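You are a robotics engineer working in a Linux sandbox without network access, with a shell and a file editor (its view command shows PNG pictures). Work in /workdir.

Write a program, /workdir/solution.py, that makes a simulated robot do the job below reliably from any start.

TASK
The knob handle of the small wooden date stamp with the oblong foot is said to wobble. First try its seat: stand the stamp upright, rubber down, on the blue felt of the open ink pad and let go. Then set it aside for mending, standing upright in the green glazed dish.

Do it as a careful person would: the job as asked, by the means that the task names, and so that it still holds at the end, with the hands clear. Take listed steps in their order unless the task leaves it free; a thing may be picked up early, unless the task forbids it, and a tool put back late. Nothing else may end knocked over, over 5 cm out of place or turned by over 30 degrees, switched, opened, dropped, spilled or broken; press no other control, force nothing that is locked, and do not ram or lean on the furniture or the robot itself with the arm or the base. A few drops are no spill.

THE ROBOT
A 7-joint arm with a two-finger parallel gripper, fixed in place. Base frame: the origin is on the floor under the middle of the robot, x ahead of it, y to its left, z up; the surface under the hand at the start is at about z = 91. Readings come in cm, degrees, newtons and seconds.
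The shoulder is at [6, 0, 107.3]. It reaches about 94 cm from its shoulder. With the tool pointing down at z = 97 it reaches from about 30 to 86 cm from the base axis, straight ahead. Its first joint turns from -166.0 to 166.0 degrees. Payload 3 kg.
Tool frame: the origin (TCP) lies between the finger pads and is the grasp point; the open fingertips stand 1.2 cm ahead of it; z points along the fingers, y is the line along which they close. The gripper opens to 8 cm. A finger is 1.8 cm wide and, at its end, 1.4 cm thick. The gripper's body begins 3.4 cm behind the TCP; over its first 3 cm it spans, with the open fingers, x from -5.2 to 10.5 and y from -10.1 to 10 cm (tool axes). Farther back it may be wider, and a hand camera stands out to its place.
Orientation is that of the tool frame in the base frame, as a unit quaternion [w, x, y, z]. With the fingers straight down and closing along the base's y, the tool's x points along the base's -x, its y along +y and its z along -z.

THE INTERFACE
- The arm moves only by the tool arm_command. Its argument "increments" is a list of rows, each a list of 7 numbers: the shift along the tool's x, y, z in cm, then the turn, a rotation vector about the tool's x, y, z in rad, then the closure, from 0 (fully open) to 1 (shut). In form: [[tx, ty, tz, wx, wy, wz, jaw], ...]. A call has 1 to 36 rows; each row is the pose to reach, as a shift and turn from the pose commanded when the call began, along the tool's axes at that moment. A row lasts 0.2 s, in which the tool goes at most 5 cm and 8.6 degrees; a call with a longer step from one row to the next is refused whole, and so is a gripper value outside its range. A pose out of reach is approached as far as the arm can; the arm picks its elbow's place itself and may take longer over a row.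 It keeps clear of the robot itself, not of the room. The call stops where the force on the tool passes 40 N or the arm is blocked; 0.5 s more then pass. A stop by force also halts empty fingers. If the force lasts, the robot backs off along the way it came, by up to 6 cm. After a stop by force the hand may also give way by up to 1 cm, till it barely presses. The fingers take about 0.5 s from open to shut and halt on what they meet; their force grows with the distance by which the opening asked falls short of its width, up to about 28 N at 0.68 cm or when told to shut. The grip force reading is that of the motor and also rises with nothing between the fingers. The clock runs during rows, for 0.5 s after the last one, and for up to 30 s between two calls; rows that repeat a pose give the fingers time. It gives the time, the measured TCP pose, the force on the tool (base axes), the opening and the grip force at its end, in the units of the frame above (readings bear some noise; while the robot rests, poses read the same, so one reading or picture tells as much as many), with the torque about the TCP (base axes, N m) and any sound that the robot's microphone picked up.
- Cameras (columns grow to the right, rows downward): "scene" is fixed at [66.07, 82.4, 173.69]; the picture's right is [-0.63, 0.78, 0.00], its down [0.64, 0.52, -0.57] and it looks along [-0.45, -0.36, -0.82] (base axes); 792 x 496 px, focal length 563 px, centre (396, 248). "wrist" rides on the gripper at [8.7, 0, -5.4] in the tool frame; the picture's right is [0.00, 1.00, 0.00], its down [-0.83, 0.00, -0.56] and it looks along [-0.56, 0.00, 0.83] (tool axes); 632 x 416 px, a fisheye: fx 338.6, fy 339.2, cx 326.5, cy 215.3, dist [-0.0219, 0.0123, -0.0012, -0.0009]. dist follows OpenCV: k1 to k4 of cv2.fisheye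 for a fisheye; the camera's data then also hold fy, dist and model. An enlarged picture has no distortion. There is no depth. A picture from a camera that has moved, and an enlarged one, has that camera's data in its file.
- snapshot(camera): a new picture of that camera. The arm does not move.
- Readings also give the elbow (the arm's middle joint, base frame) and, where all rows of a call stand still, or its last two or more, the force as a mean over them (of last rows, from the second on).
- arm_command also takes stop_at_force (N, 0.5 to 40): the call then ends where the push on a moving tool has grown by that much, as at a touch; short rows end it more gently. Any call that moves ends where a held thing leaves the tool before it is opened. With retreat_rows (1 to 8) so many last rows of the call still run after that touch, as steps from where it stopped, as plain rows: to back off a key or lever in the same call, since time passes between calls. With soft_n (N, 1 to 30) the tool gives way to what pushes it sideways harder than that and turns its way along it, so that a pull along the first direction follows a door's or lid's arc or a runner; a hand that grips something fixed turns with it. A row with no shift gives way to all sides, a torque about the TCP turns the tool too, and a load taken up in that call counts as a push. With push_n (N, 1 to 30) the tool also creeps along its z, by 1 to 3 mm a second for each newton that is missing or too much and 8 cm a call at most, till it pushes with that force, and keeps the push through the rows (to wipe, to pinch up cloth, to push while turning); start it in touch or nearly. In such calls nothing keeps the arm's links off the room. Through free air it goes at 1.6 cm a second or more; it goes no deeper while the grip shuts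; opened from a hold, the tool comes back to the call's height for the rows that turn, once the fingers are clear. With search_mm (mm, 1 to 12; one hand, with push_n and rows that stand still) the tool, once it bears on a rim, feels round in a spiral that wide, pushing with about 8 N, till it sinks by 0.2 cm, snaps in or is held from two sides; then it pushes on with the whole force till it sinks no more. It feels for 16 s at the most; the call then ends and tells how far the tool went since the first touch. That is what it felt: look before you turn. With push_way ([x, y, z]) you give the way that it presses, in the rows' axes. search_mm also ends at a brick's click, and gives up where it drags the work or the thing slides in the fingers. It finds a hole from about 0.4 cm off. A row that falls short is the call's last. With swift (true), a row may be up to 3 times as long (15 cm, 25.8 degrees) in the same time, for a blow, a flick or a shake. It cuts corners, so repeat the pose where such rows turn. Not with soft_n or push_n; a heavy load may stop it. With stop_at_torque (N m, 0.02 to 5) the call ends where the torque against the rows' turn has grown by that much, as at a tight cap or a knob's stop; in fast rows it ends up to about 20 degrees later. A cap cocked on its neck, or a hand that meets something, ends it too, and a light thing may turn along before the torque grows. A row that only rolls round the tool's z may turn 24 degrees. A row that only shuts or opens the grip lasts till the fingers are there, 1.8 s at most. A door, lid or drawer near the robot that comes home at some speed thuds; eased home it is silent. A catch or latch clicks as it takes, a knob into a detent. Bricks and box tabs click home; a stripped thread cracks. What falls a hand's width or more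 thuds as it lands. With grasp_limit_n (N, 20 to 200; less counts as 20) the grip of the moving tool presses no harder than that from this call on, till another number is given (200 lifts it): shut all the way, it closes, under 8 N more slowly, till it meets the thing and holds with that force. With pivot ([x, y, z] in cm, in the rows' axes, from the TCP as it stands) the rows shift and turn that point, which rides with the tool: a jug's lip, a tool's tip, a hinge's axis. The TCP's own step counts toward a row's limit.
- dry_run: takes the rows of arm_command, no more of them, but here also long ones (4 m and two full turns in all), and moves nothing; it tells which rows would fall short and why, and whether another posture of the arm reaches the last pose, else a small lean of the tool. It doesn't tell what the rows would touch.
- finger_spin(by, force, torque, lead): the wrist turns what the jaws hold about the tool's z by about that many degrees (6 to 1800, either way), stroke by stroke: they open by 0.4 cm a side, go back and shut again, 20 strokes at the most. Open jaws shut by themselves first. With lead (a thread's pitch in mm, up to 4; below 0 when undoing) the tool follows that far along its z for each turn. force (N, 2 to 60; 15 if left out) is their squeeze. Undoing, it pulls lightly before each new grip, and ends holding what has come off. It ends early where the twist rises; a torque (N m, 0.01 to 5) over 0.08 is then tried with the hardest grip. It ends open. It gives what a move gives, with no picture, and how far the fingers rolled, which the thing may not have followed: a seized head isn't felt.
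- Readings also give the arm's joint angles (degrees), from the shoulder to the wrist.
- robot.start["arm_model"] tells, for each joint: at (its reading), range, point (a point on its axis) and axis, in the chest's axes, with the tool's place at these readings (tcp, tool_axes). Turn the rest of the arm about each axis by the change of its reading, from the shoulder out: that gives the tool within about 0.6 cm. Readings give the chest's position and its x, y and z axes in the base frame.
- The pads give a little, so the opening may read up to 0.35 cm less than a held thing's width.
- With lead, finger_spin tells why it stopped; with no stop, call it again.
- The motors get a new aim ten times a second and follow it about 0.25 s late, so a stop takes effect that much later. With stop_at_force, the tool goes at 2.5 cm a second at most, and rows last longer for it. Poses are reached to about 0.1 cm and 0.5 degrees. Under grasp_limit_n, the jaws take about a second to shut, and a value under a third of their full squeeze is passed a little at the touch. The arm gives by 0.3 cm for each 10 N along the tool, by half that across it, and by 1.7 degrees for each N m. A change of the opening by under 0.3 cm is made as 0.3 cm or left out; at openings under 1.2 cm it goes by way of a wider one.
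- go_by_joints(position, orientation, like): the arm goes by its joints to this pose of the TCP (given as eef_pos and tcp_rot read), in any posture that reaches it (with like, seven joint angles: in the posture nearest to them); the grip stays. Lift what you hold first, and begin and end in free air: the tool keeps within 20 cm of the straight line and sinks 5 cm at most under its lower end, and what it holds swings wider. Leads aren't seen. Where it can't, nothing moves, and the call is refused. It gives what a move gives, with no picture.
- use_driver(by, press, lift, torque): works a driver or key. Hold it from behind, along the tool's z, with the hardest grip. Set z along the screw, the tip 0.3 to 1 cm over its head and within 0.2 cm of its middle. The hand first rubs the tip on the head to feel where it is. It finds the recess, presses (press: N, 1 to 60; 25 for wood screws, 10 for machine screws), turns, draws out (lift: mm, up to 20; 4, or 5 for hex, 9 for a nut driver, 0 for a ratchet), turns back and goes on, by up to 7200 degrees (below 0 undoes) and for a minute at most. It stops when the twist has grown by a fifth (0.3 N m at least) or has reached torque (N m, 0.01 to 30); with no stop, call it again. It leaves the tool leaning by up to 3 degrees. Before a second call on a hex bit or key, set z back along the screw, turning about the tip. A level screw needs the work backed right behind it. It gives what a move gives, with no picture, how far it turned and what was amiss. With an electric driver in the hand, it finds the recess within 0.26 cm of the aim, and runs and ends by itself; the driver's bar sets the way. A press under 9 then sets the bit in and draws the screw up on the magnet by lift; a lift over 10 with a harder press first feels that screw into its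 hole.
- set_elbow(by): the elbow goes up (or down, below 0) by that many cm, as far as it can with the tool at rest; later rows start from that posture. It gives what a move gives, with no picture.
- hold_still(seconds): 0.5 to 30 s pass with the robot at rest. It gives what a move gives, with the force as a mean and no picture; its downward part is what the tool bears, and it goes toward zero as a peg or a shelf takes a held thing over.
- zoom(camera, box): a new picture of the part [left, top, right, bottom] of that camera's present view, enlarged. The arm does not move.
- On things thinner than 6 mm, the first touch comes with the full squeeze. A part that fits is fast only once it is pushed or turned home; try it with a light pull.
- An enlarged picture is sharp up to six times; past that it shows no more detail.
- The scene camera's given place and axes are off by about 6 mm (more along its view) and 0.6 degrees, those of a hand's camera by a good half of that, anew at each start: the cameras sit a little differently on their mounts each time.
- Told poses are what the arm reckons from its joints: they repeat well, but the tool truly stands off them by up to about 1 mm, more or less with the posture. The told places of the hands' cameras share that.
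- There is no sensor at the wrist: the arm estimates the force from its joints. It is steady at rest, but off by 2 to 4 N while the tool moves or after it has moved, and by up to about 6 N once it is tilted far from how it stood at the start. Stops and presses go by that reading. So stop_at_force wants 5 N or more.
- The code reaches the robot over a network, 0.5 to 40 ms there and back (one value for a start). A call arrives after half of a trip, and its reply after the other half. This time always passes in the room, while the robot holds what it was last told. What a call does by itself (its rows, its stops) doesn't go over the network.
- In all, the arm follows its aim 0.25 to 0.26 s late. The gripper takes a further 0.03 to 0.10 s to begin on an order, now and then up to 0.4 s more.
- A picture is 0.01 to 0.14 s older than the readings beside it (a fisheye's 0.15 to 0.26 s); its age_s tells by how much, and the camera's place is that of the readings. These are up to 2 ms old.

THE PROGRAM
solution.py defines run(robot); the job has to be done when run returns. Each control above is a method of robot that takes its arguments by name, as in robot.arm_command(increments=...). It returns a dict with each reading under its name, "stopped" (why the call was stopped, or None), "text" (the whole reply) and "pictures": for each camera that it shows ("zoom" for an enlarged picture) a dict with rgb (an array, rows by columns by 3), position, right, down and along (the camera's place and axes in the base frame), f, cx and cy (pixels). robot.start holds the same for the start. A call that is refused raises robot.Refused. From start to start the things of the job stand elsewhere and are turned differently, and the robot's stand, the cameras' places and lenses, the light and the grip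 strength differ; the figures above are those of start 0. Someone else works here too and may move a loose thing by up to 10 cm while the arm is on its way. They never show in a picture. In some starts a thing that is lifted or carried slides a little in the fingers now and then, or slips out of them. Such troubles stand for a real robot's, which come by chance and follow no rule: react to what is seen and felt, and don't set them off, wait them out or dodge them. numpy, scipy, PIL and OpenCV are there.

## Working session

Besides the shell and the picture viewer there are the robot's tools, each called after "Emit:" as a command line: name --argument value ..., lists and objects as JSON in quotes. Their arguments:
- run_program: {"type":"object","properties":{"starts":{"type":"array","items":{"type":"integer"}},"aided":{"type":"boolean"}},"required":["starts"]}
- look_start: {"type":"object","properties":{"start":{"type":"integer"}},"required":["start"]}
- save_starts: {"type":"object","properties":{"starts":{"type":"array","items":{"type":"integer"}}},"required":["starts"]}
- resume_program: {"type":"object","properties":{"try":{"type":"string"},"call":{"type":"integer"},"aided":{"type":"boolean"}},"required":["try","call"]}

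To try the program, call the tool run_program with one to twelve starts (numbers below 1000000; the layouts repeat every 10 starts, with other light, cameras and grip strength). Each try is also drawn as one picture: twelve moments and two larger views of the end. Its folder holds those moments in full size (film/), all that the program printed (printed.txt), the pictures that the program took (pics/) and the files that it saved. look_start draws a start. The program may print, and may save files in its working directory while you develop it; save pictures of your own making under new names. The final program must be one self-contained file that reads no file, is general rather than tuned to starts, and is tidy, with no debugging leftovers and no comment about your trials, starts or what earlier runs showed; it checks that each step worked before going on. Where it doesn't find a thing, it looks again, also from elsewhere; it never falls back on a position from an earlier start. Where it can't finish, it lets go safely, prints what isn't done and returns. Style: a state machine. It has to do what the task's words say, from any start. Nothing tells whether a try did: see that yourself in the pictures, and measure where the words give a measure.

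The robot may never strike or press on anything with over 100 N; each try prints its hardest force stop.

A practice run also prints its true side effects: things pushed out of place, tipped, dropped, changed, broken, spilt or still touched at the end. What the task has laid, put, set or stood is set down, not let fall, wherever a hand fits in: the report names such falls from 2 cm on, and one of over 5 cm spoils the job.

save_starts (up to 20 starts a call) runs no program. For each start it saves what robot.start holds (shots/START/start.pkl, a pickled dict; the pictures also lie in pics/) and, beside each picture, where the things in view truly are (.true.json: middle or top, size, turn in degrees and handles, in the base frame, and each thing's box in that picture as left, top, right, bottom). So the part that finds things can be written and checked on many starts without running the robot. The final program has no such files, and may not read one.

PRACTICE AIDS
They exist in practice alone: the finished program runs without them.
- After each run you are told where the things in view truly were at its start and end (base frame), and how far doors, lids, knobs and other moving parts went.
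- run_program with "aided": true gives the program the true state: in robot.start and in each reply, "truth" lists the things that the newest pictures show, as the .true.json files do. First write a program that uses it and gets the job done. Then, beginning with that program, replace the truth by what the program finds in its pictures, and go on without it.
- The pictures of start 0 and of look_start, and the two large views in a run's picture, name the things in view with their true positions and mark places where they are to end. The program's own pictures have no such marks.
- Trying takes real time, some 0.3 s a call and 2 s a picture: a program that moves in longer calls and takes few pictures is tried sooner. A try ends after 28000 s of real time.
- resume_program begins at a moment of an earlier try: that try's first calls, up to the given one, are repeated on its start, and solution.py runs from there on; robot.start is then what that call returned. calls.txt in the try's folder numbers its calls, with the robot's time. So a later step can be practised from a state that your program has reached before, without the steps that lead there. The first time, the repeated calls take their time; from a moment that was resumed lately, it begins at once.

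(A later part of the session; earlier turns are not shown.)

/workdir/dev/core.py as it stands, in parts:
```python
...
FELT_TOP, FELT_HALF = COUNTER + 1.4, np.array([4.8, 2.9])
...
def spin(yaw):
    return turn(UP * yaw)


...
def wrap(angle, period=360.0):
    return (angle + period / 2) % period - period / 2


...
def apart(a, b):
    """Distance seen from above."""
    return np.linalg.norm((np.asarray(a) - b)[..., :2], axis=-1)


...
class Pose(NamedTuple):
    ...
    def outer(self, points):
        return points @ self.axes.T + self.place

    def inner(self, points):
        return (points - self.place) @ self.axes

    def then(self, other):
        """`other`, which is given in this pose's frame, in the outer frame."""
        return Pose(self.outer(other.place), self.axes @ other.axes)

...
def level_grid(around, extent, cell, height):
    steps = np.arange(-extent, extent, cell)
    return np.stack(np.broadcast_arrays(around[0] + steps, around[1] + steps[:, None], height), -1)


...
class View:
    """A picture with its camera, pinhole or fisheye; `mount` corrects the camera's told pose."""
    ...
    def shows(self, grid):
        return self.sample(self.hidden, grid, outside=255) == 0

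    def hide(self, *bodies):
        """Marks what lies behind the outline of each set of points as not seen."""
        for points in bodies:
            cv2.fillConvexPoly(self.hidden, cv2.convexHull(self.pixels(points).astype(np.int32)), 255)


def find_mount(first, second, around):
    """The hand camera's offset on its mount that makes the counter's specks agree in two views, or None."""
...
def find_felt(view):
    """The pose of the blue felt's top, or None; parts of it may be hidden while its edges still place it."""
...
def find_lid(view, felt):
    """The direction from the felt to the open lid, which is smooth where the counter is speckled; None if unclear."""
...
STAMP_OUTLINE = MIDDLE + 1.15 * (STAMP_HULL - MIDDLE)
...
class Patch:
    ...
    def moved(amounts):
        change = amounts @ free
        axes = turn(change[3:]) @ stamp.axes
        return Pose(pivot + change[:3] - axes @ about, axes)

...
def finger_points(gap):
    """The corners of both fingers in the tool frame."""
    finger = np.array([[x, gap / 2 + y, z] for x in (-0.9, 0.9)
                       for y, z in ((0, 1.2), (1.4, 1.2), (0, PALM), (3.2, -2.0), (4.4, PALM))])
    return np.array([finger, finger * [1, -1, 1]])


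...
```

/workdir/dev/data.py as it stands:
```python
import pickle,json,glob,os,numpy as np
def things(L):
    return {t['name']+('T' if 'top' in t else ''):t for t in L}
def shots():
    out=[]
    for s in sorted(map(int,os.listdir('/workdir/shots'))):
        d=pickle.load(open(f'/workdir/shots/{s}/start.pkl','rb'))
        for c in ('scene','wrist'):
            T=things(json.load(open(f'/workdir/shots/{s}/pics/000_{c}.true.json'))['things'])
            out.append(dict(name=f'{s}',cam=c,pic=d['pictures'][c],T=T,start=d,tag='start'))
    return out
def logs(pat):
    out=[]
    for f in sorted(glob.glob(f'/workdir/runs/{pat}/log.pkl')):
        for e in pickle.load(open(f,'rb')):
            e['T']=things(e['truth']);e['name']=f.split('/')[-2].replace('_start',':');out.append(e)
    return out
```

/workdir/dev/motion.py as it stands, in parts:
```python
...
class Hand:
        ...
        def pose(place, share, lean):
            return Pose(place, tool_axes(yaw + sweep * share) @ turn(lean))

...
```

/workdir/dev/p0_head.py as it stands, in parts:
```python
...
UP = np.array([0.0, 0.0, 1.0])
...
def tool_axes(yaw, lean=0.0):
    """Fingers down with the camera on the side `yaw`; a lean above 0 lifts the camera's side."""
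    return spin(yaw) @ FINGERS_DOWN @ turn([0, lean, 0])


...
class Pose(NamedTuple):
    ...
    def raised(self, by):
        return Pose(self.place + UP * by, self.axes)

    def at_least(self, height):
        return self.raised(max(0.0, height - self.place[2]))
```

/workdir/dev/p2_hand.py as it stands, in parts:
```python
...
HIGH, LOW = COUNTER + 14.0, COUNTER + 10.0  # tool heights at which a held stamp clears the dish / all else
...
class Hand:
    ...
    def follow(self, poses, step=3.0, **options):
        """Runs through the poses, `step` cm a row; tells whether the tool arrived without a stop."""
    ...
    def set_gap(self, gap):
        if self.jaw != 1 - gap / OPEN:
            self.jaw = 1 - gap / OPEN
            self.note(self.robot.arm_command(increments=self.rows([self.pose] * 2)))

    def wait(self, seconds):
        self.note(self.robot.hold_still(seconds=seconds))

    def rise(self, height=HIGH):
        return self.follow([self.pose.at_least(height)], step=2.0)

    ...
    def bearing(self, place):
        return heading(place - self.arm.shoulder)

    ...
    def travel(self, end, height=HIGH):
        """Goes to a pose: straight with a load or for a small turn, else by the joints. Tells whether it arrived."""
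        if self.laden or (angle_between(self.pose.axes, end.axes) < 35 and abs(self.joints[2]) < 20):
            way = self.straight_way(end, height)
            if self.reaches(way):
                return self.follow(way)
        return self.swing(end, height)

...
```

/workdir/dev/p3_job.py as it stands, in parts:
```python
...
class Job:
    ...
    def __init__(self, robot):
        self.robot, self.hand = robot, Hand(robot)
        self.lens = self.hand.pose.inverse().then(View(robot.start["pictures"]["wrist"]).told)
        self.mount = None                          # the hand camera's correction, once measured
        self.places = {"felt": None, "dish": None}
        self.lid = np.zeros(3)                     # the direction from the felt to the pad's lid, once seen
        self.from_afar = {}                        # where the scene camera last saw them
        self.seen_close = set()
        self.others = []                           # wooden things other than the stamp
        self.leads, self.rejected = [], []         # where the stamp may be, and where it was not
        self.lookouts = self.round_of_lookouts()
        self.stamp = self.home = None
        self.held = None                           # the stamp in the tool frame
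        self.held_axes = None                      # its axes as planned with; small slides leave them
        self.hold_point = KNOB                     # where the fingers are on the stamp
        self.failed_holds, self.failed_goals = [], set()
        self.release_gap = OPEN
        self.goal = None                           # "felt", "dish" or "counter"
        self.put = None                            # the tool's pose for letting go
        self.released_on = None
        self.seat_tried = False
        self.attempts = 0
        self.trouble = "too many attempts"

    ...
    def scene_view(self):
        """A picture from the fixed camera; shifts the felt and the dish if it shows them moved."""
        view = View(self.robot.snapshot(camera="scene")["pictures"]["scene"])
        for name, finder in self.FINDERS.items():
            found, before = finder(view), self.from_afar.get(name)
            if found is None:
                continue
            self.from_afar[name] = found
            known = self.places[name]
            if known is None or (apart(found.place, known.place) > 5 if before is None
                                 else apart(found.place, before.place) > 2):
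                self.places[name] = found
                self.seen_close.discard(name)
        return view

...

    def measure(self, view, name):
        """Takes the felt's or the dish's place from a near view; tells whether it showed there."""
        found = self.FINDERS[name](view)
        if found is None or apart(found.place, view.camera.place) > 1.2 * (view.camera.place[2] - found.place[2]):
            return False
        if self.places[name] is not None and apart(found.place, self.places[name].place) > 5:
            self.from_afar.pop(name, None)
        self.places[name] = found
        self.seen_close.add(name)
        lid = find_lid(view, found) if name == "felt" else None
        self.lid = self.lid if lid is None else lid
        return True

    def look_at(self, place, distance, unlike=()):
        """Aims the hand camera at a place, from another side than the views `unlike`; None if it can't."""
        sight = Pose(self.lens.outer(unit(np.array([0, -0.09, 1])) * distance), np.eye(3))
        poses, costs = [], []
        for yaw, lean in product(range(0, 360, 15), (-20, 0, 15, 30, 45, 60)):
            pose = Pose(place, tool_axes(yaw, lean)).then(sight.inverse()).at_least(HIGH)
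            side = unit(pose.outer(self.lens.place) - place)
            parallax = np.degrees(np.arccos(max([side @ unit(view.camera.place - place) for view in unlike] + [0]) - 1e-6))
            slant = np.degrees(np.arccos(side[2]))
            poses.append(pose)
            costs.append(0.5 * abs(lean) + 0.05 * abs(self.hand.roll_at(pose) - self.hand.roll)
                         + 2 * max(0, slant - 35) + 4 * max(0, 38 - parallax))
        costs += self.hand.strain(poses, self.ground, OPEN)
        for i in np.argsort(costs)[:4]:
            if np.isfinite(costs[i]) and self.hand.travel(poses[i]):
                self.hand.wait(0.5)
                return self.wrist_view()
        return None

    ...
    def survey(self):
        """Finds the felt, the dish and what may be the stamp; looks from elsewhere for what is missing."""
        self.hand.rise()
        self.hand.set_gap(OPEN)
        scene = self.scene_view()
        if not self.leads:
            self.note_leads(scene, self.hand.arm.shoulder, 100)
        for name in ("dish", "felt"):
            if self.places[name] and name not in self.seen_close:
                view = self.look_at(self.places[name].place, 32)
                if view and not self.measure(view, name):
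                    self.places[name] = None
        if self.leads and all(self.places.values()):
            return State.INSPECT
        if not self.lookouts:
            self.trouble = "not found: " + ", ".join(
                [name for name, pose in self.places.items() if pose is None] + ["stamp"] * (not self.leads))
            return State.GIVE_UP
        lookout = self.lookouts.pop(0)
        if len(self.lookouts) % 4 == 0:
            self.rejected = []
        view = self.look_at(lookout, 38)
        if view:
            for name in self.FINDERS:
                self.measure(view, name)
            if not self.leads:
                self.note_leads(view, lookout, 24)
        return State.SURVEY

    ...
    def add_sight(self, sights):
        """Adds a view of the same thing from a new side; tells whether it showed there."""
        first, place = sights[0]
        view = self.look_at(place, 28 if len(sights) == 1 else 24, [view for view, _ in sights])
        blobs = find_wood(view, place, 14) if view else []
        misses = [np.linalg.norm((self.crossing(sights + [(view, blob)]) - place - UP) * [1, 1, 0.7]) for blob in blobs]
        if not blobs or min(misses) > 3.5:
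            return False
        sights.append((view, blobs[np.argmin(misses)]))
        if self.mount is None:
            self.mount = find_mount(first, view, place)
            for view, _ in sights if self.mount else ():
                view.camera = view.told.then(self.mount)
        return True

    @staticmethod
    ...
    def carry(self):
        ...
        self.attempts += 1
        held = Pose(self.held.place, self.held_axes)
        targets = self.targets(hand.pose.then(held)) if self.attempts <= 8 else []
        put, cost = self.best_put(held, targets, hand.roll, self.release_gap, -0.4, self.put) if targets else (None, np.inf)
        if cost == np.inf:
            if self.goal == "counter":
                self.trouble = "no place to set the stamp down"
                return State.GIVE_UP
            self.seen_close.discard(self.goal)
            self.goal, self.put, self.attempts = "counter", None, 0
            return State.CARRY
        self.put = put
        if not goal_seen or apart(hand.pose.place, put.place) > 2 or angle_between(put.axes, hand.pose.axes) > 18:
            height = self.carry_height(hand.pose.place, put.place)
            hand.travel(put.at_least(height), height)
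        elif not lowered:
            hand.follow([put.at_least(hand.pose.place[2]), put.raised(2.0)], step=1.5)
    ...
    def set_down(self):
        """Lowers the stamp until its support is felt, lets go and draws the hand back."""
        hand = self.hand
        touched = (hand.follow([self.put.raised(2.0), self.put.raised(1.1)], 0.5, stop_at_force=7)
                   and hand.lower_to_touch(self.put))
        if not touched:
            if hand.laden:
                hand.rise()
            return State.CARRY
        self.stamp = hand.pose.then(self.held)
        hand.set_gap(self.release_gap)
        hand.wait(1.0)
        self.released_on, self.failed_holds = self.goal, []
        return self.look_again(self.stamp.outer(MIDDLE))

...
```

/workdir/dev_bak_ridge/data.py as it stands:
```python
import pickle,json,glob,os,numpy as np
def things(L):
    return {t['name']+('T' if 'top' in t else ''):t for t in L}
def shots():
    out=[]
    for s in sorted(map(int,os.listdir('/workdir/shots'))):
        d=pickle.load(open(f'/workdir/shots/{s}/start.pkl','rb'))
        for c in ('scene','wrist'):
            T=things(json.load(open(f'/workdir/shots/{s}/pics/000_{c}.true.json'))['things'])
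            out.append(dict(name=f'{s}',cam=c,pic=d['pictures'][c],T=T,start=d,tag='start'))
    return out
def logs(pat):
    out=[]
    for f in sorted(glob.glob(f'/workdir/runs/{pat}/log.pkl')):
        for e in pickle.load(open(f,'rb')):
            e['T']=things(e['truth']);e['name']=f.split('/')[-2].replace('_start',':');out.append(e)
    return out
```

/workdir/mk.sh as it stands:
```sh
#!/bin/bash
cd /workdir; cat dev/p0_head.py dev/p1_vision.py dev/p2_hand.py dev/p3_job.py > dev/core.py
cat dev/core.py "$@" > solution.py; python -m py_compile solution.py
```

View /workdir/runs/015_start8/film.png

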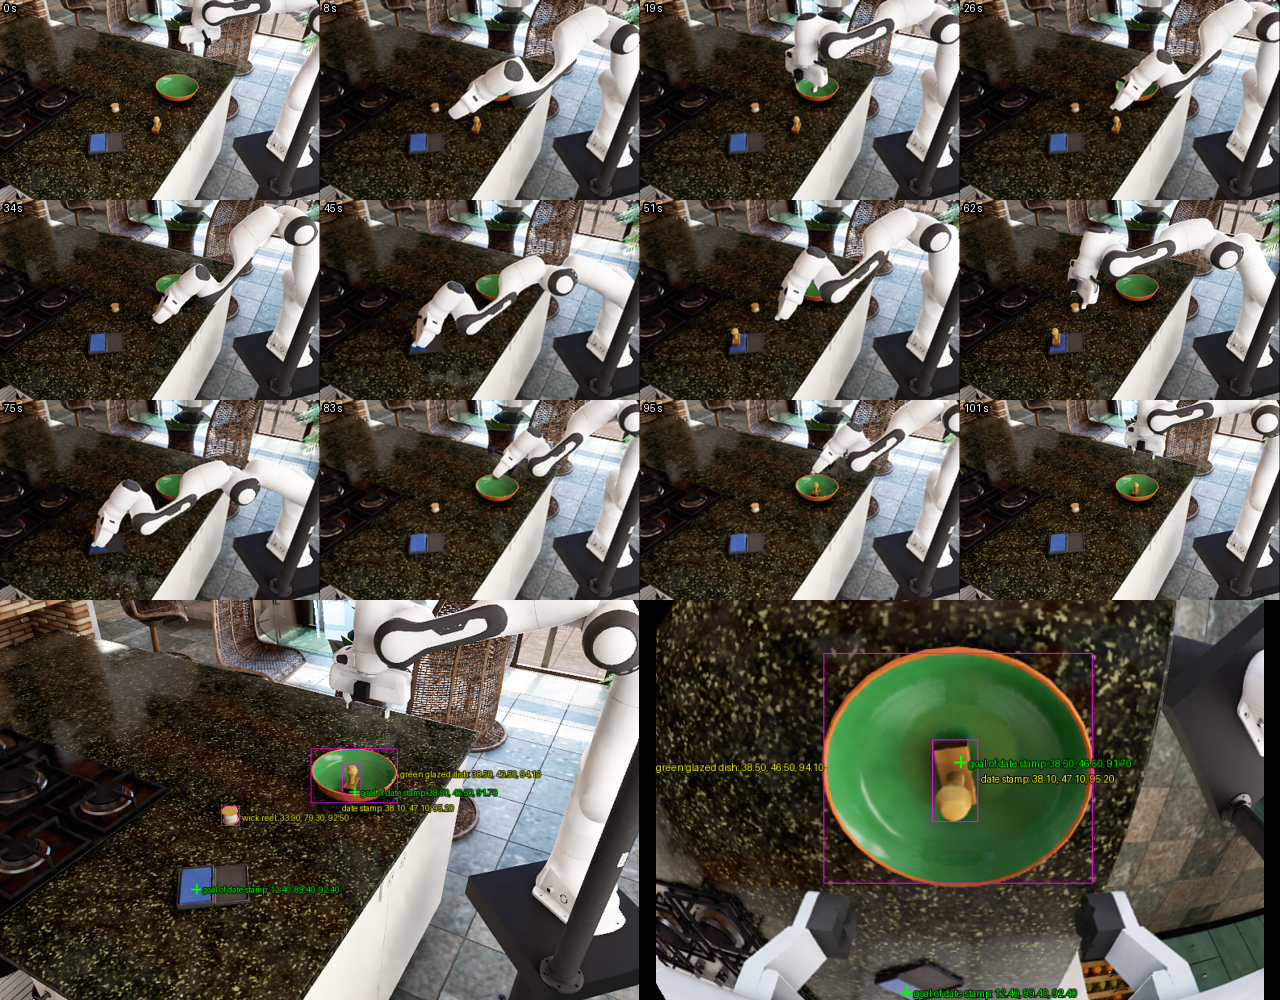

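```bash
cd /workdir && cat > dev/t_felt.py <<'E'
import sys;sys.path.insert(0,'dev')
from core import *
from data import *
np.set_printoptions(precision=2,suppress=True,linewidth=200)
L=logs(sys.argv[1]);last=None
M={}
for e in L:
    if e['mount']: M[e['name']]=Pose(*e['mount'])
for i,e in enumerate(L):
    if e['cam']!='wrist' or 'ink padT' not in e['T']: continue
    v=View(e['pic'],M[e['name']]) if e['name'] in M else View(e['pic'])
    P=Pose(*e['pose']);v.hide(*P.outer(finger_points(e['gap'])))
    t=e['T'].get('date stamp')
    if e['jaw']==1 and e['gap']>.8: v.hide(P.then(Pose(*e['held'])).outer(STAMP_OUTLINE))
    elif t: v.hide(Pose(np.array(t['centre'])-[0,0,3.5],spin(t['yaw'])).outer(STAMP_OUTLINE))
    f=find_felt(v)
    if f is None or apart(f.place,v.camera.place)>1.2*(v.camera.place[2]-92.4): continue
    T=e['T']['ink padT'];F=Pose(np.array(T['top']),spin(T['yaw']))
    g=F.outer(level_grid((0,0),1,.04,0.)*[*FELT_HALF,0])
    print(e['name'],e['name'] in M,e['tag'],F.inner(f.place)[:2],f"{wrap(f.yaw-F.yaw,180):.0f} shown{v.shows(g).mean():.2f} cam",F.inner(v.camera.place).round(), 'errtool',((f.place-F.place)@P.axes))
E
python dev/t_felt.py '015*'
```

```text
015:10 True survey [0.   0.04] 0 shown1.00 cam [12.  9. 28.] errtool [ 0.02 -0.03  0.  ]
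015:10 True carry [0.06 0.26] 0 shown0.68 cam [ 6.  6. 14.] errtool [ 0.23 -0.13  0.  ]
015:10 True carry [0.03 0.1 ] -1 shown0.43 cam [ 6.  7. 11.] errtool [ 0.09 -0.05  0.  ]
015:10 True inspect [-0.03  0.02] 0 shown0.26 cam [ 7.  8. 20.] errtool [ 0.   -0.03 -0.  ]
015:10 True inspect [-0.12  0.01] 1 shown0.30 cam [-11.   7.  25.] errtool [ 0.1  -0.07 -0.  ]
015:10 True pick [-0.08 -0.01] 0 shown0.30 cam [-6.  5. 18.] errtool [ 0.05 -0.06  0.  ]
015:10 True pick [-0.38  0.07] -0 shown0.29 cam [-7.  5.  9.] errtool [ 0.34 -0.19 -0.  ]
015:11 True survey [0.05 0.  ] -0 shown1.00 cam [-11. -10.  28.] errtool [-0.04 -0.03  0.  ]
015:11 True carry [ 0.17 -0.32] -0 shown0.70 cam [ 5. -7. 14.] errtool [ 0.36  0.07 -0.  ]
015:11 True carry [ 0.46 -0.44] -0 shown0.42 cam [ 6. -7. 11.] errtool [ 0.63 -0.08  0.  ]
015:11 True inspect [ 0.15 -0.33] 0 shown0.22 cam [ 8. -8. 21.] errtool [0.35 0.11 0.  ]
015:11 True inspect [-0.24 -0.01] -0 shown0.31 cam [-10.  -9.  26.] errtool [0.18 0.16 0.  ]
015:11 True pick [-0.22 -0.26] -0 shown0.31 cam [-6. -6. 18.] errtool [ 0.33 -0.08  0.  ]
015:11 True pick [-0.18 -0.32] -0 shown0.29 cam [-6. -6.  9.] errtool [ 0.33 -0.14 -0.  ]
015:11 True carry [ 0.09 -0.36] -0 shown0.83 cam [-6. -6. 18.] errtool [ 0.14 -0.34 -0.  ]
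015:13 True survey [0.25 0.01] 0 shown1.00 cam [16. -0. 28.] errtool [ 0.25 -0.03 -0.  ]
015:13 True carry [0.28 0.03] 0 shown0.55 cam [ 9.  3. 14.] errtool [ 0.27  0.09 -0.  ]
015:13 True carry [0.31 0.07] -0 shown0.37 cam [ 8.  4. 11.] errtool [ 0.31  0.05 -0.  ]
015:13 True inspect [0.3  0.04] -0 shown0.25 cam [10.  5. 21.] errtool [ 0.29  0.09 -0.  ]
015:13 True inspect [0.24 0.09] -0 shown0.31 cam [-6. 11. 26.] errtool [-0.03  0.26  0.  ]
015:13 True pick [0.23 0.08] 0 shown0.32 cam [-4.  7. 18.] errtool [-0.05  0.24  0.  ]
015:13 True pick [0.1  0.21] 0 shown0.32 cam [-4.  7.  9.] errtool [ 0.13  0.2  -0.  ]
015:13 True carry [0.25 0.09] -0 shown0.99 cam [-4.  7. 18.] errtool [-0.05  0.26 -0.  ]
015:15 True survey [-0.08 -0.14] -0 shown1.00 cam [-16.  -2.  27.] errtool [ 0.11 -0.11 -0.  ]
015:15 True carry [ 0.02 -0.53] 0 shown0.75 cam [ 4. -8. 13.] errtool [0.49 0.2  0.  ]
015:15 True carry [ 0.08 -0.51] 0 shown0.41 cam [ 4. -9. 11.] errtool [ 0.5   0.13 -0.  ]
015:15 True inspect [ 0.08 -0.15] 0 shown0.21 cam [  6. -10.  20.] errtool [0.17 0.   0.  ]
015:15 True inspect [0.04 0.23] -1 shown0.40 cam [12.  7. 25.] errtool [ 0.15 -0.18 -0.  ]
015:15 True pick [0.07 0.15] -1 shown0.40 cam [ 8.  3. 17.] errtool [ 0.13 -0.1  -0.  ]
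015:15 True pick [0.12 0.14] -1 shown0.40 cam [8. 3. 9.] errtool [ 0.17 -0.06  0.  ]
015:15 True carry [ 0.1  -0.08] -0 shown0.92 cam [ 8.  3. 17.] errtool [ 0.05  0.12 -0.  ]
015:2 True survey [0.55 0.08] -1 shown0.62 cam [-11. -31.  31.] errtool [ 0.25 -0.48  0.15]
015:2 True survey [ 0.15 -0.03] -0 shown1.00 cam [-0.  1. 32.] errtool [ 0.13 -0.02  0.08]
015:2 True carry [ 0.32 -0.32] -0 shown0.22 cam [ 3. -2. 18.] errtool [0.34 0.12 0.27]
015:2 True carry [ 0.29 -0.32] -0 shown0.15 cam [ 3. -2. 15.] errtool [0.32 0.14 0.26]
015:2 True inspect [ 0.14 -0.07] -0 shown0.43 cam [ 0. -0. 23.] errtool [ 0.14 -0.02  0.08]
015:2 True inspect [-0.3  -0.08] -0 shown0.25 cam [-19.  -9.  19.] errtool [ 0.29  0.05 -0.11]
015:2 True pick [ 0.12 -0.08] -1 shown0.42 cam [ 4. -2. 22.] errtool [0.11 0.04 0.08]
015:2 True pick [ 0.32 -0.34] -0 shown0.23 cam [ 4. -2. 13.] errtool [0.32 0.25 0.23]
015:2 True carry [ 0.37 -0.34] 1 shown0.11 cam [ 4. -2. 22.] errtool [0.36 0.24 0.25]
015:7 True survey [-0.09  0.03] -0 shown1.00 cam [-2.  2. 32.] errtool [-0.08 -0.03 -0.04]
015:7 True carry [ 0.18 -0.04] -0 shown0.18 cam [ 4.  1. 18.] errtool [0.15 0.06 0.09]
015:7 True carry [0.14 0.02] 1 shown0.17 cam [ 5.  1. 15.] errtool [ 0.12 -0.    0.07]
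015:7 True inspect [-0.09  0.12] 0 shown0.44 cam [-1. -0. 23.] errtool [-0.05 -0.14 -0.03]
015:7 True inspect [-0.18 -0.31] 0 shown0.33 cam [-15. -14.  20.] errtool [ 0.32 -0.1  -0.12]
015:7 True pick [0.02 0.09] 0 shown0.43 cam [ 4.  1. 22.] errtool [ 0.03 -0.09  0.02]
015:7 True pick [-0.04  0.32] -0 shown0.25 cam [ 4.  1. 13.] errtool [ 0.03 -0.32  0.02]
015:7 True carry [0.12 0.31] -0 shown0.11 cam [ 4.  1. 22.] errtool [ 0.16 -0.27  0.11]
015:8 True survey [-0.1   0.08] -0 shown1.00 cam [ 4.  7. 31.] errtool [-0.    0.13 -0.  ]
015:8 True inspect [-0.07  0.09] -1 shown0.98 cam [-16.  19.  21.] errtool [0.   0.12 0.  ]
015:8 True pick [-0.09  0.18] -0 shown0.97 cam [-7. 23. 23.] errtool [-0.1   0.16 -0.08]
015:8 True carry [-0.11 -0.11] 0 shown0.30 cam [-0. -3. 19.] errtool [0.09 0.11 0.07]
015:8 True carry [-0.11 -0.15] 0 shown0.24 cam [-1. -4. 16.] errtool [0.11 0.11 0.09]
015:8 True inspect [-0.14  0.1 ] -0 shown0.44 cam [-1.  0. 24.] errtool [-0.07  0.15 -0.04]
015:8 True inspect [-0.18  0.5 ] -0 shown0.35 cam [-9. 20. 20.] errtool [ 0.5   0.02 -0.18]
015:8 True pick [-0.14  0.08] 0 shown0.35 cam [-1. -4. 22.] errtool [-0.06  0.15 -0.04]
015:8 True pick [-0.12  0.06] -0 shown0.27 cam [-1. -4. 13.] errtool [-0.05  0.13 -0.03]
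015:8 True carry [-0.07 -0.13] 1 shown0.37 cam [-1. -4. 22.] errtool [0.11 0.06 0.08]
015:9 True survey [0.03 0.31] 0 shown1.00 cam [-0.  0. 32.] errtool [-0.17 -0.24 -0.1 ]
015:9 True carry [0.26 0.  ] 0 shown0.35 cam [ 6. -1. 17.] errtool [ 0.23 -0.07  0.09]
015:9 True carry [0.25 0.3 ] 0 shown0.25 cam [ 7. -2. 14.] errtool [ 0.15 -0.36  0.06]
015:9 True inspect [-0.05  0.32] 0 shown0.43 cam [ 0.  1. 23.] errtool [-0.11 -0.29 -0.07]
015:9 True inspect [-0.43  0.19] -0 shown0.36 cam [-14. -14.  20.] errtool [ 0.16  0.43 -0.06]
015:9 True pick [-0.06  0.27] 0 shown0.39 cam [ 6. -1. 21.] errtool [-0.14 -0.23 -0.07]
015:9 True pick [ 0.18 -0.03] 1 shown0.24 cam [ 6. -1. 12.] errtool [ 0.16 -0.04  0.08]
015:9 True carry [0.14 0.03] 0 shown0.35 cam [ 6. -1. 21.] errtool [ 0.1  -0.08  0.05]
```

```bash
cd /workdir && python - <<'E'
p='dev/p3_job.py';s=open(p).read()
s=s.replace('''        self.seen_close = set()
''','''        self.near_views = {}                       # the hand camera's views that gave their places
''')
s=s.replace("self.seen_close.discard(name)","self.near_views.pop(name, None)").replace("self.seen_close.discard(self.goal)","self.near_views.pop(self.goal, None)")
s=s.replace("not in self.seen_close","not in self.near_views")
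a=s.index('    def measure(self');b=s.index('    def look_at')
s=s[:a]+'''    def measure(self, view, name):
        """Looks for the felt or the dish in a near view; a partly hidden one only counts if it has moved."""
        found, known = self.FINDERS[name](view), self.places[name]
        if found is None or apart(found.place, view.camera.place) > 1.2 * (view.camera.place[2] - found.place[2]):
            return False
        if known and apart(found.place, known.place) > 5:
            self.from_afar.pop(name, None)
        if (name not in self.near_views or view.shows(level_grid(found.place, 5, 1, found.place[2])).mean() > 0.9
                or apart(found.place, known.place) > 1 or abs(wrap(found.yaw - known.yaw, 180)) > 6):
            self.places[name], self.near_views[name] = found, view
        lid = find_lid(view, found) if name == "felt" else None
        self.lid = self.lid if lid is None else lid
        return True

    def calibrate(self, views, place):
        """Measures the hand camera's mount from two views of a place, and corrects what was seen so far."""
        self.mount = find_mount(views[0], views[-1], place)
        if self.mount:
            for view in views + list(self.near_views.values()):
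                view.camera = view.told.then(self.mount)
            for name, view in list(self.near_views.items()):
                self.measure(view, name)

'''+s[b:]
s=s.replace('''        if self.mount is None:
            self.mount = find_mount(first, view, place)
            for view, _ in sights if self.mount else ():
                view.camera = view.told.then(self.mount)
        return True
''','''        if self.mount is None:
            self.calibrate([view for view, _ in sights], place)
        return True
''')
s=s.replace("        first, place = sights[0]\n","        place = sights[0][1]\n")
s=s.replace('''        self.stamp = hand.pose.then(self.held)
        hand.set_gap(self.release_gap)
        hand.wait(1.0)
''','''        self.stamp = hand.pose.then(self.held)
        hand.let_go(self.release_gap)
''')
s=s.replace('''            hand.set_gap(self.release_gap)
        hand.rise()
        left''','''            hand.let_go(self.release_gap)
        hand.rise()
        left''')
open(p,'w').write(s)
p='dev/p2_hand.py';s=open(p).read()
s=s.replace('''    def wait(self, seconds):''','''    def let_go(self, gap):
        """Eases the grip and lifts the fingertips a little before opening, so that they drag nothing along."""
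        self.set_gap(min(self.gap + 1.0, gap))
        self.follow([self.pose.raised(0.4)])
        self.set_gap(gap)
        self.wait(1.0)

    def wait(self, seconds):''')
open(p,'w').write(s)
E
grep -n seen_close dev/*.py | grep -v core; ./mk.sh dev/dbg.py
cat > dev/x_lay.py <<'E'

def _pre(J,P):
    """dev: lay the stamp down first, using the truth for the setup only"""
    import random
    h=J.hand; rng=np.random.default_rng(int(abs(P.start['pictures']['wrist']['cx'])*1000)%100000)
    t=[t for t in P.start['truth'] if t['name']=='date stamp']
    if not t: return
    t=t[0]; st=Pose(np.array(t['centre'])-[0,0,3.5],spin(t['yaw']))
    P.state='pre'
    h.set_gap(0)
    d=spin(t['yaw']+rng.choice([90,-90,90,-90,0,180])+rng.uniform(-15,15))[:,0]
    A=tool_axes(h.bearing(st.place)+180+90)
    a=Pose(st.outer(UP*7.0)-d*4.5,A); h.travel(a.at_least(HIGH)); h.follow([a],1.0); h.follow([Pose(a.place+d*9,A)],0.6); h.rise(112); h.wait(2); h.set_gap(8)
    h.travel(Pose(np.array(P.start['eef_pos']),tool_axes(180)))
    P.snapshot(camera='scene'); P.p('PRE',P.T.get('date stamp'))
E
./mk.sh dev/dbg.py dev/x_lay.py
```

```text
(no output)
```

Emit:
run_program --starts '[20,21,22,23,24,25,26,27,28,29]' --aided true

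```text
start 20: the program ran to its end; ended at 117 s after 65 calls; force stops 0; side effects: none; picture: runs/016_start20/film.png
truly, at the start (base frame, cm): date stamp middle [33.7, 47.2, 94.5], turned -117.0 degrees; ink pad top [2.0, 72.4, 92.4], turned -171.0 degrees; quince bowl top [57.4, 41.7, 91.7], turned -31.0 degrees; green glazed dish middle [57.4, 41.7, 94.1], turned -31.0 degrees
truly, at the end (base frame, cm): date stamp middle [32.8, 52.5, 94.5], turned -148.0 degrees; ink pad top [2.0, 72.4, 92.4], turned -171.0 degrees; quince bowl top [57.4, 41.7, 91.7], turned -31.0 degrees; wick reel middle [24.9, 67.3, 92.5], turned 0.0 degrees; green glazed dish middle [57.4, 41.7, 94.1], turned -31.0 degrees; ink pad middle [2.6, 68.8, 91.8], turned -171.0 degrees
Not done: trying the seat on the felt, and standing the stamp in the dish (no place to set the stamp down).

start 21: the program ran to its end; ended at 199 s after 130 calls; force stops 0; side effects: none; picture: runs/016_start21/film.png
truly, at the start (base frame, cm): date stamp middle [34.2, 32.8, 94.5], turned 141.0 degrees; ink pad top [0.2, 69.4, 92.4], turned 3.0 degrees; quince bowl top [56.2, 35.7, 91.7], turned 66.0 degrees; green glazed dish middle [56.2, 35.7, 94.1], turned 66.0 degrees
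truly, at the end (base frame, cm): date stamp middle [55.9, 35.4, 95.2], turned 122.0 degrees; ink pad top [0.2, 69.4, 92.4], turned 3.0 degrees; quince bowl top [56.2, 35.7, 91.7], turned 66.0 degrees; green glazed dish middle [56.2, 35.7, 94.1], turned 66.0 degrees; wick reel middle [49.0, 64.1, 92.5], turned -45.0 degrees
Done: the stamp stood free on the felt and now stands in the dish.

start 22: the program ran to its end; ended at 222 s after 149 calls; force stops 0; side effects: none; picture: runs/016_start22/film.png
truly, at the start (base frame, cm): date stamp middle [34.6, 40.9, 94.5], turned 69.0 degrees; ink pad top [49.6, 75.9, 92.4], turned 65.0 degrees; quince bowl top [73.8, 53.2, 91.7], turned 155.0 degrees
truly, at the end (base frame, cm): date stamp middle [73.8, 53.4, 95.2], turned -144.0 degrees; ink pad top [49.6, 75.8, 92.4], turned 64.0 degrees; quince bowl top [73.8, 53.2, 91.7], turned 155.0 degrees; green glazed dish middle [73.8, 53.2, 94.1], turned 155.0 degrees; wick reel middle [57.8, 62.4, 92.5], turned -45.0 degrees; ink pad middle [46.3, 77.4, 91.8], turned 64.0 degrees
Done: the stamp stood free on the felt and now stands in the dish.

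start 23: the program ran to its end; ended at 196 s after 131 calls; force stops 0; side effects: none; picture: runs/016_start23/film.png
truly, at the start (base frame, cm): date stamp middle [37.7, 29.5, 94.5], turned 120.0 degrees; ink pad top [15.9, 54.1, 92.4], turned -101.0 degrees; quince bowl top [67.5, 38.6, 91.7], turned 108.0 degrees; ink pad middle [19.5, 53.5, 91.8], turned -101.0 degrees; green glazed dish middle [67.5, 38.6, 94.1], turned 108.0 degrees
truly, at the end (base frame, cm): date stamp middle [69.5, 37.4, 95.2], turned 30.0 degrees; ink pad top [15.9, 54.2, 92.4], turned -101.0 degrees; quince bowl top [69.2, 37.5, 91.7], turned 109.0 degrees; green glazed dish middle [69.2, 37.5, 94.1], turned 109.0 degrees; wick reel middle [51.9, 66.1, 92.5], turned -45.0 degrees
Done: the stamp stood free on the felt and now stands in the dish.

start 24: the program ran to its end; ended at 161 s after 121 calls; force stops 0; side effects: none; picture: runs/016_start24/film.png
truly, at the start (base frame, cm): date stamp middle [45.8, 42.0, 94.5], turned 96.0 degrees; ink pad top [34.1, 69.8, 92.4], turned -125.0 degrees; quince bowl top [58.0, 20.0, 91.7], turned 150.0 degrees; ink pad middle [37.1, 67.7, 91.8], turned -125.0 degrees; green glazed dish middle [58.0, 20.0, 94.1], turned 150.0 degrees; wick reel middle [49.3, 63.8, 92.5], turned -45.0 degrees
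truly, at the end (base frame, cm): date stamp middle [58.2, 19.8, 95.2], turned 6.0 degrees; ink pad top [34.1, 69.7, 92.4], turned -125.0 degrees; quince bowl top [58.0, 20.0, 91.7], turned 150.0 degrees; green glazed dish middle [58.0, 20.0, 94.1], turned 150.0 degrees
Done: the stamp stood free on the felt and now stands in the dish.

start 25: the program ran to its end; ended at 171 s after 126 calls; force stops 0; side effects: none; picture: runs/016_start25/film.png
truly, at the start (base frame, cm): date stamp middle [51.6, 8.7, 94.5], turned 116.0 degrees; ink pad top [46.0, 48.8, 92.4], turned 1.0 degrees; quince bowl top [66.2, -13.0, 91.7], turned 122.0 degrees; wick reel middle [62.4, 15.0, 92.5], turned -90.0 degrees; green glazed dish middle [66.2, -13.0, 94.1], turned 122.0 degrees
truly, at the end (base frame, cm): date stamp middle [65.9, -13.4, 95.2], turned 113.0 degrees; ink pad top [46.0, 48.8, 92.4], turned 1.0 degrees; quince bowl top [66.2, -13.0, 91.7], turned 122.0 degrees; green glazed dish middle [66.2, -13.0, 94.1], turned 122.0 degrees; wick reel middle [62.5, 15.1, 92.5], turned -90.0 degrees
Done: the stamp stood free on the felt and now stands in the dish.

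start 26: the program ran to its end; ended at 172 s after 126 calls; force stops 0; side effects: none; picture: runs/016_start26/film.png
truly, at the start (base frame, cm): date stamp middle [40.6, 43.6, 94.5], turned -157.0 degrees; ink pad top [21.9, 74.6, 92.4], turned -15.0 degrees; quince bowl top [70.8, 42.0, 91.7], turned -82.0 degrees; ink pad middle [22.8, 78.1, 91.8], turned -15.0 degrees
truly, at the end (base frame, cm): date stamp middle [71.0, 41.7, 95.2], turned 41.0 degrees; ink pad top [21.9, 74.7, 92.4], turned -15.0 degrees; quince bowl top [70.8, 42.0, 91.7], turned -82.0 degrees; green glazed dish middle [70.8, 42.0, 94.1], turned -82.0 degrees; wick reel middle [52.4, 53.6, 92.5], turned -45.0 degrees
Done: the stamp stood free on the felt and now stands in the dish.

start 27: the program ran to its end; ended at 173 s after 126 calls; force stops 0; side effects: none; picture: runs/016_start27/film.png
truly, at the start (base frame, cm): date stamp middle [47.9, 40.1, 94.5], turned 152.0 degrees; ink pad top [49.3, 77.2, 92.4], turned 46.0 degrees; quince bowl top [69.9, 53.4, 91.7], turned 4.0 degrees
truly, at the end (base frame, cm): date stamp middle [69.9, 53.6, 95.2], turned -152.0 degrees; ink pad top [49.3, 77.1, 92.4], turned 46.0 degrees; quince bowl top [69.9, 53.4, 91.7], turned 4.0 degrees; green glazed dish middle [69.9, 53.4, 94.1], turned 4.0 degrees; wick reel middle [59.5, 73.7, 92.5], turned -45.0 degrees; ink pad middle [46.7, 79.6, 91.8], turned 46.0 degrees
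Done: the stamp stood free on the felt and now stands in the dish.

start 28: the program ran to its end; ended at 270 s after 183 calls; force stops 0; side effects: none; picture: runs/016_start28/film.png
truly, at the start (base frame, cm): date stamp middle [15.1, 63.6, 94.5], turned -29.0 degrees; ink pad top [12.5, 89.4, 92.4], turned 173.0 degrees; quince bowl top [38.5, 46.5, 91.7], turned 66.0 degrees
truly, at the end (base frame, cm): date stamp middle [38.0, 46.1, 95.2], turned 137.0 degrees; ink pad top [12.5, 89.4, 92.4], turned 173.0 degrees; quince bowl top [38.5, 46.5, 91.7], turned 66.0 degrees; green glazed dish middle [38.5, 46.5, 94.1], turned 66.0 degrees; wick reel middle [33.9, 79.3, 92.5], turned -45.0 degrees
The stamp slipped out of the fingers; looking for it.
Done: the stamp stood free on the felt and now stands in the dish.

start 29: the program ran to its end; ended at 170 s after 123 calls; force stops 0; side effects: none; picture: runs/016_start29/film.png
truly, at the start (base frame, cm): date stamp middle [18.7, 39.1, 94.5], turned -153.0 degrees; ink pad top [16.0, 83.0, 92.4], turned 91.0 degrees; quince bowl top [55.6, 41.0, 91.7], turned -25.0 degrees; wick reel middle [31.9, 60.3, 92.5], turned -45.0 degrees; ink pad middle [12.4, 82.9, 91.8], turned 91.0 degrees
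truly, at the end (base frame, cm): date stamp middle [55.5, 40.7, 95.2], turned -133.0 degrees; ink pad top [16.0, 83.0, 92.4], turned 91.0 degrees; quince bowl top [55.6, 41.0, 91.7], turned -25.0 degrees; green glazed dish middle [55.6, 41.0, 94.1], turned -25.0 degrees; wick reel middle [31.9, 60.3, 92.5], turned -45.0 degrees
Done: the stamp stood free on the felt and now stands in the dish.
```

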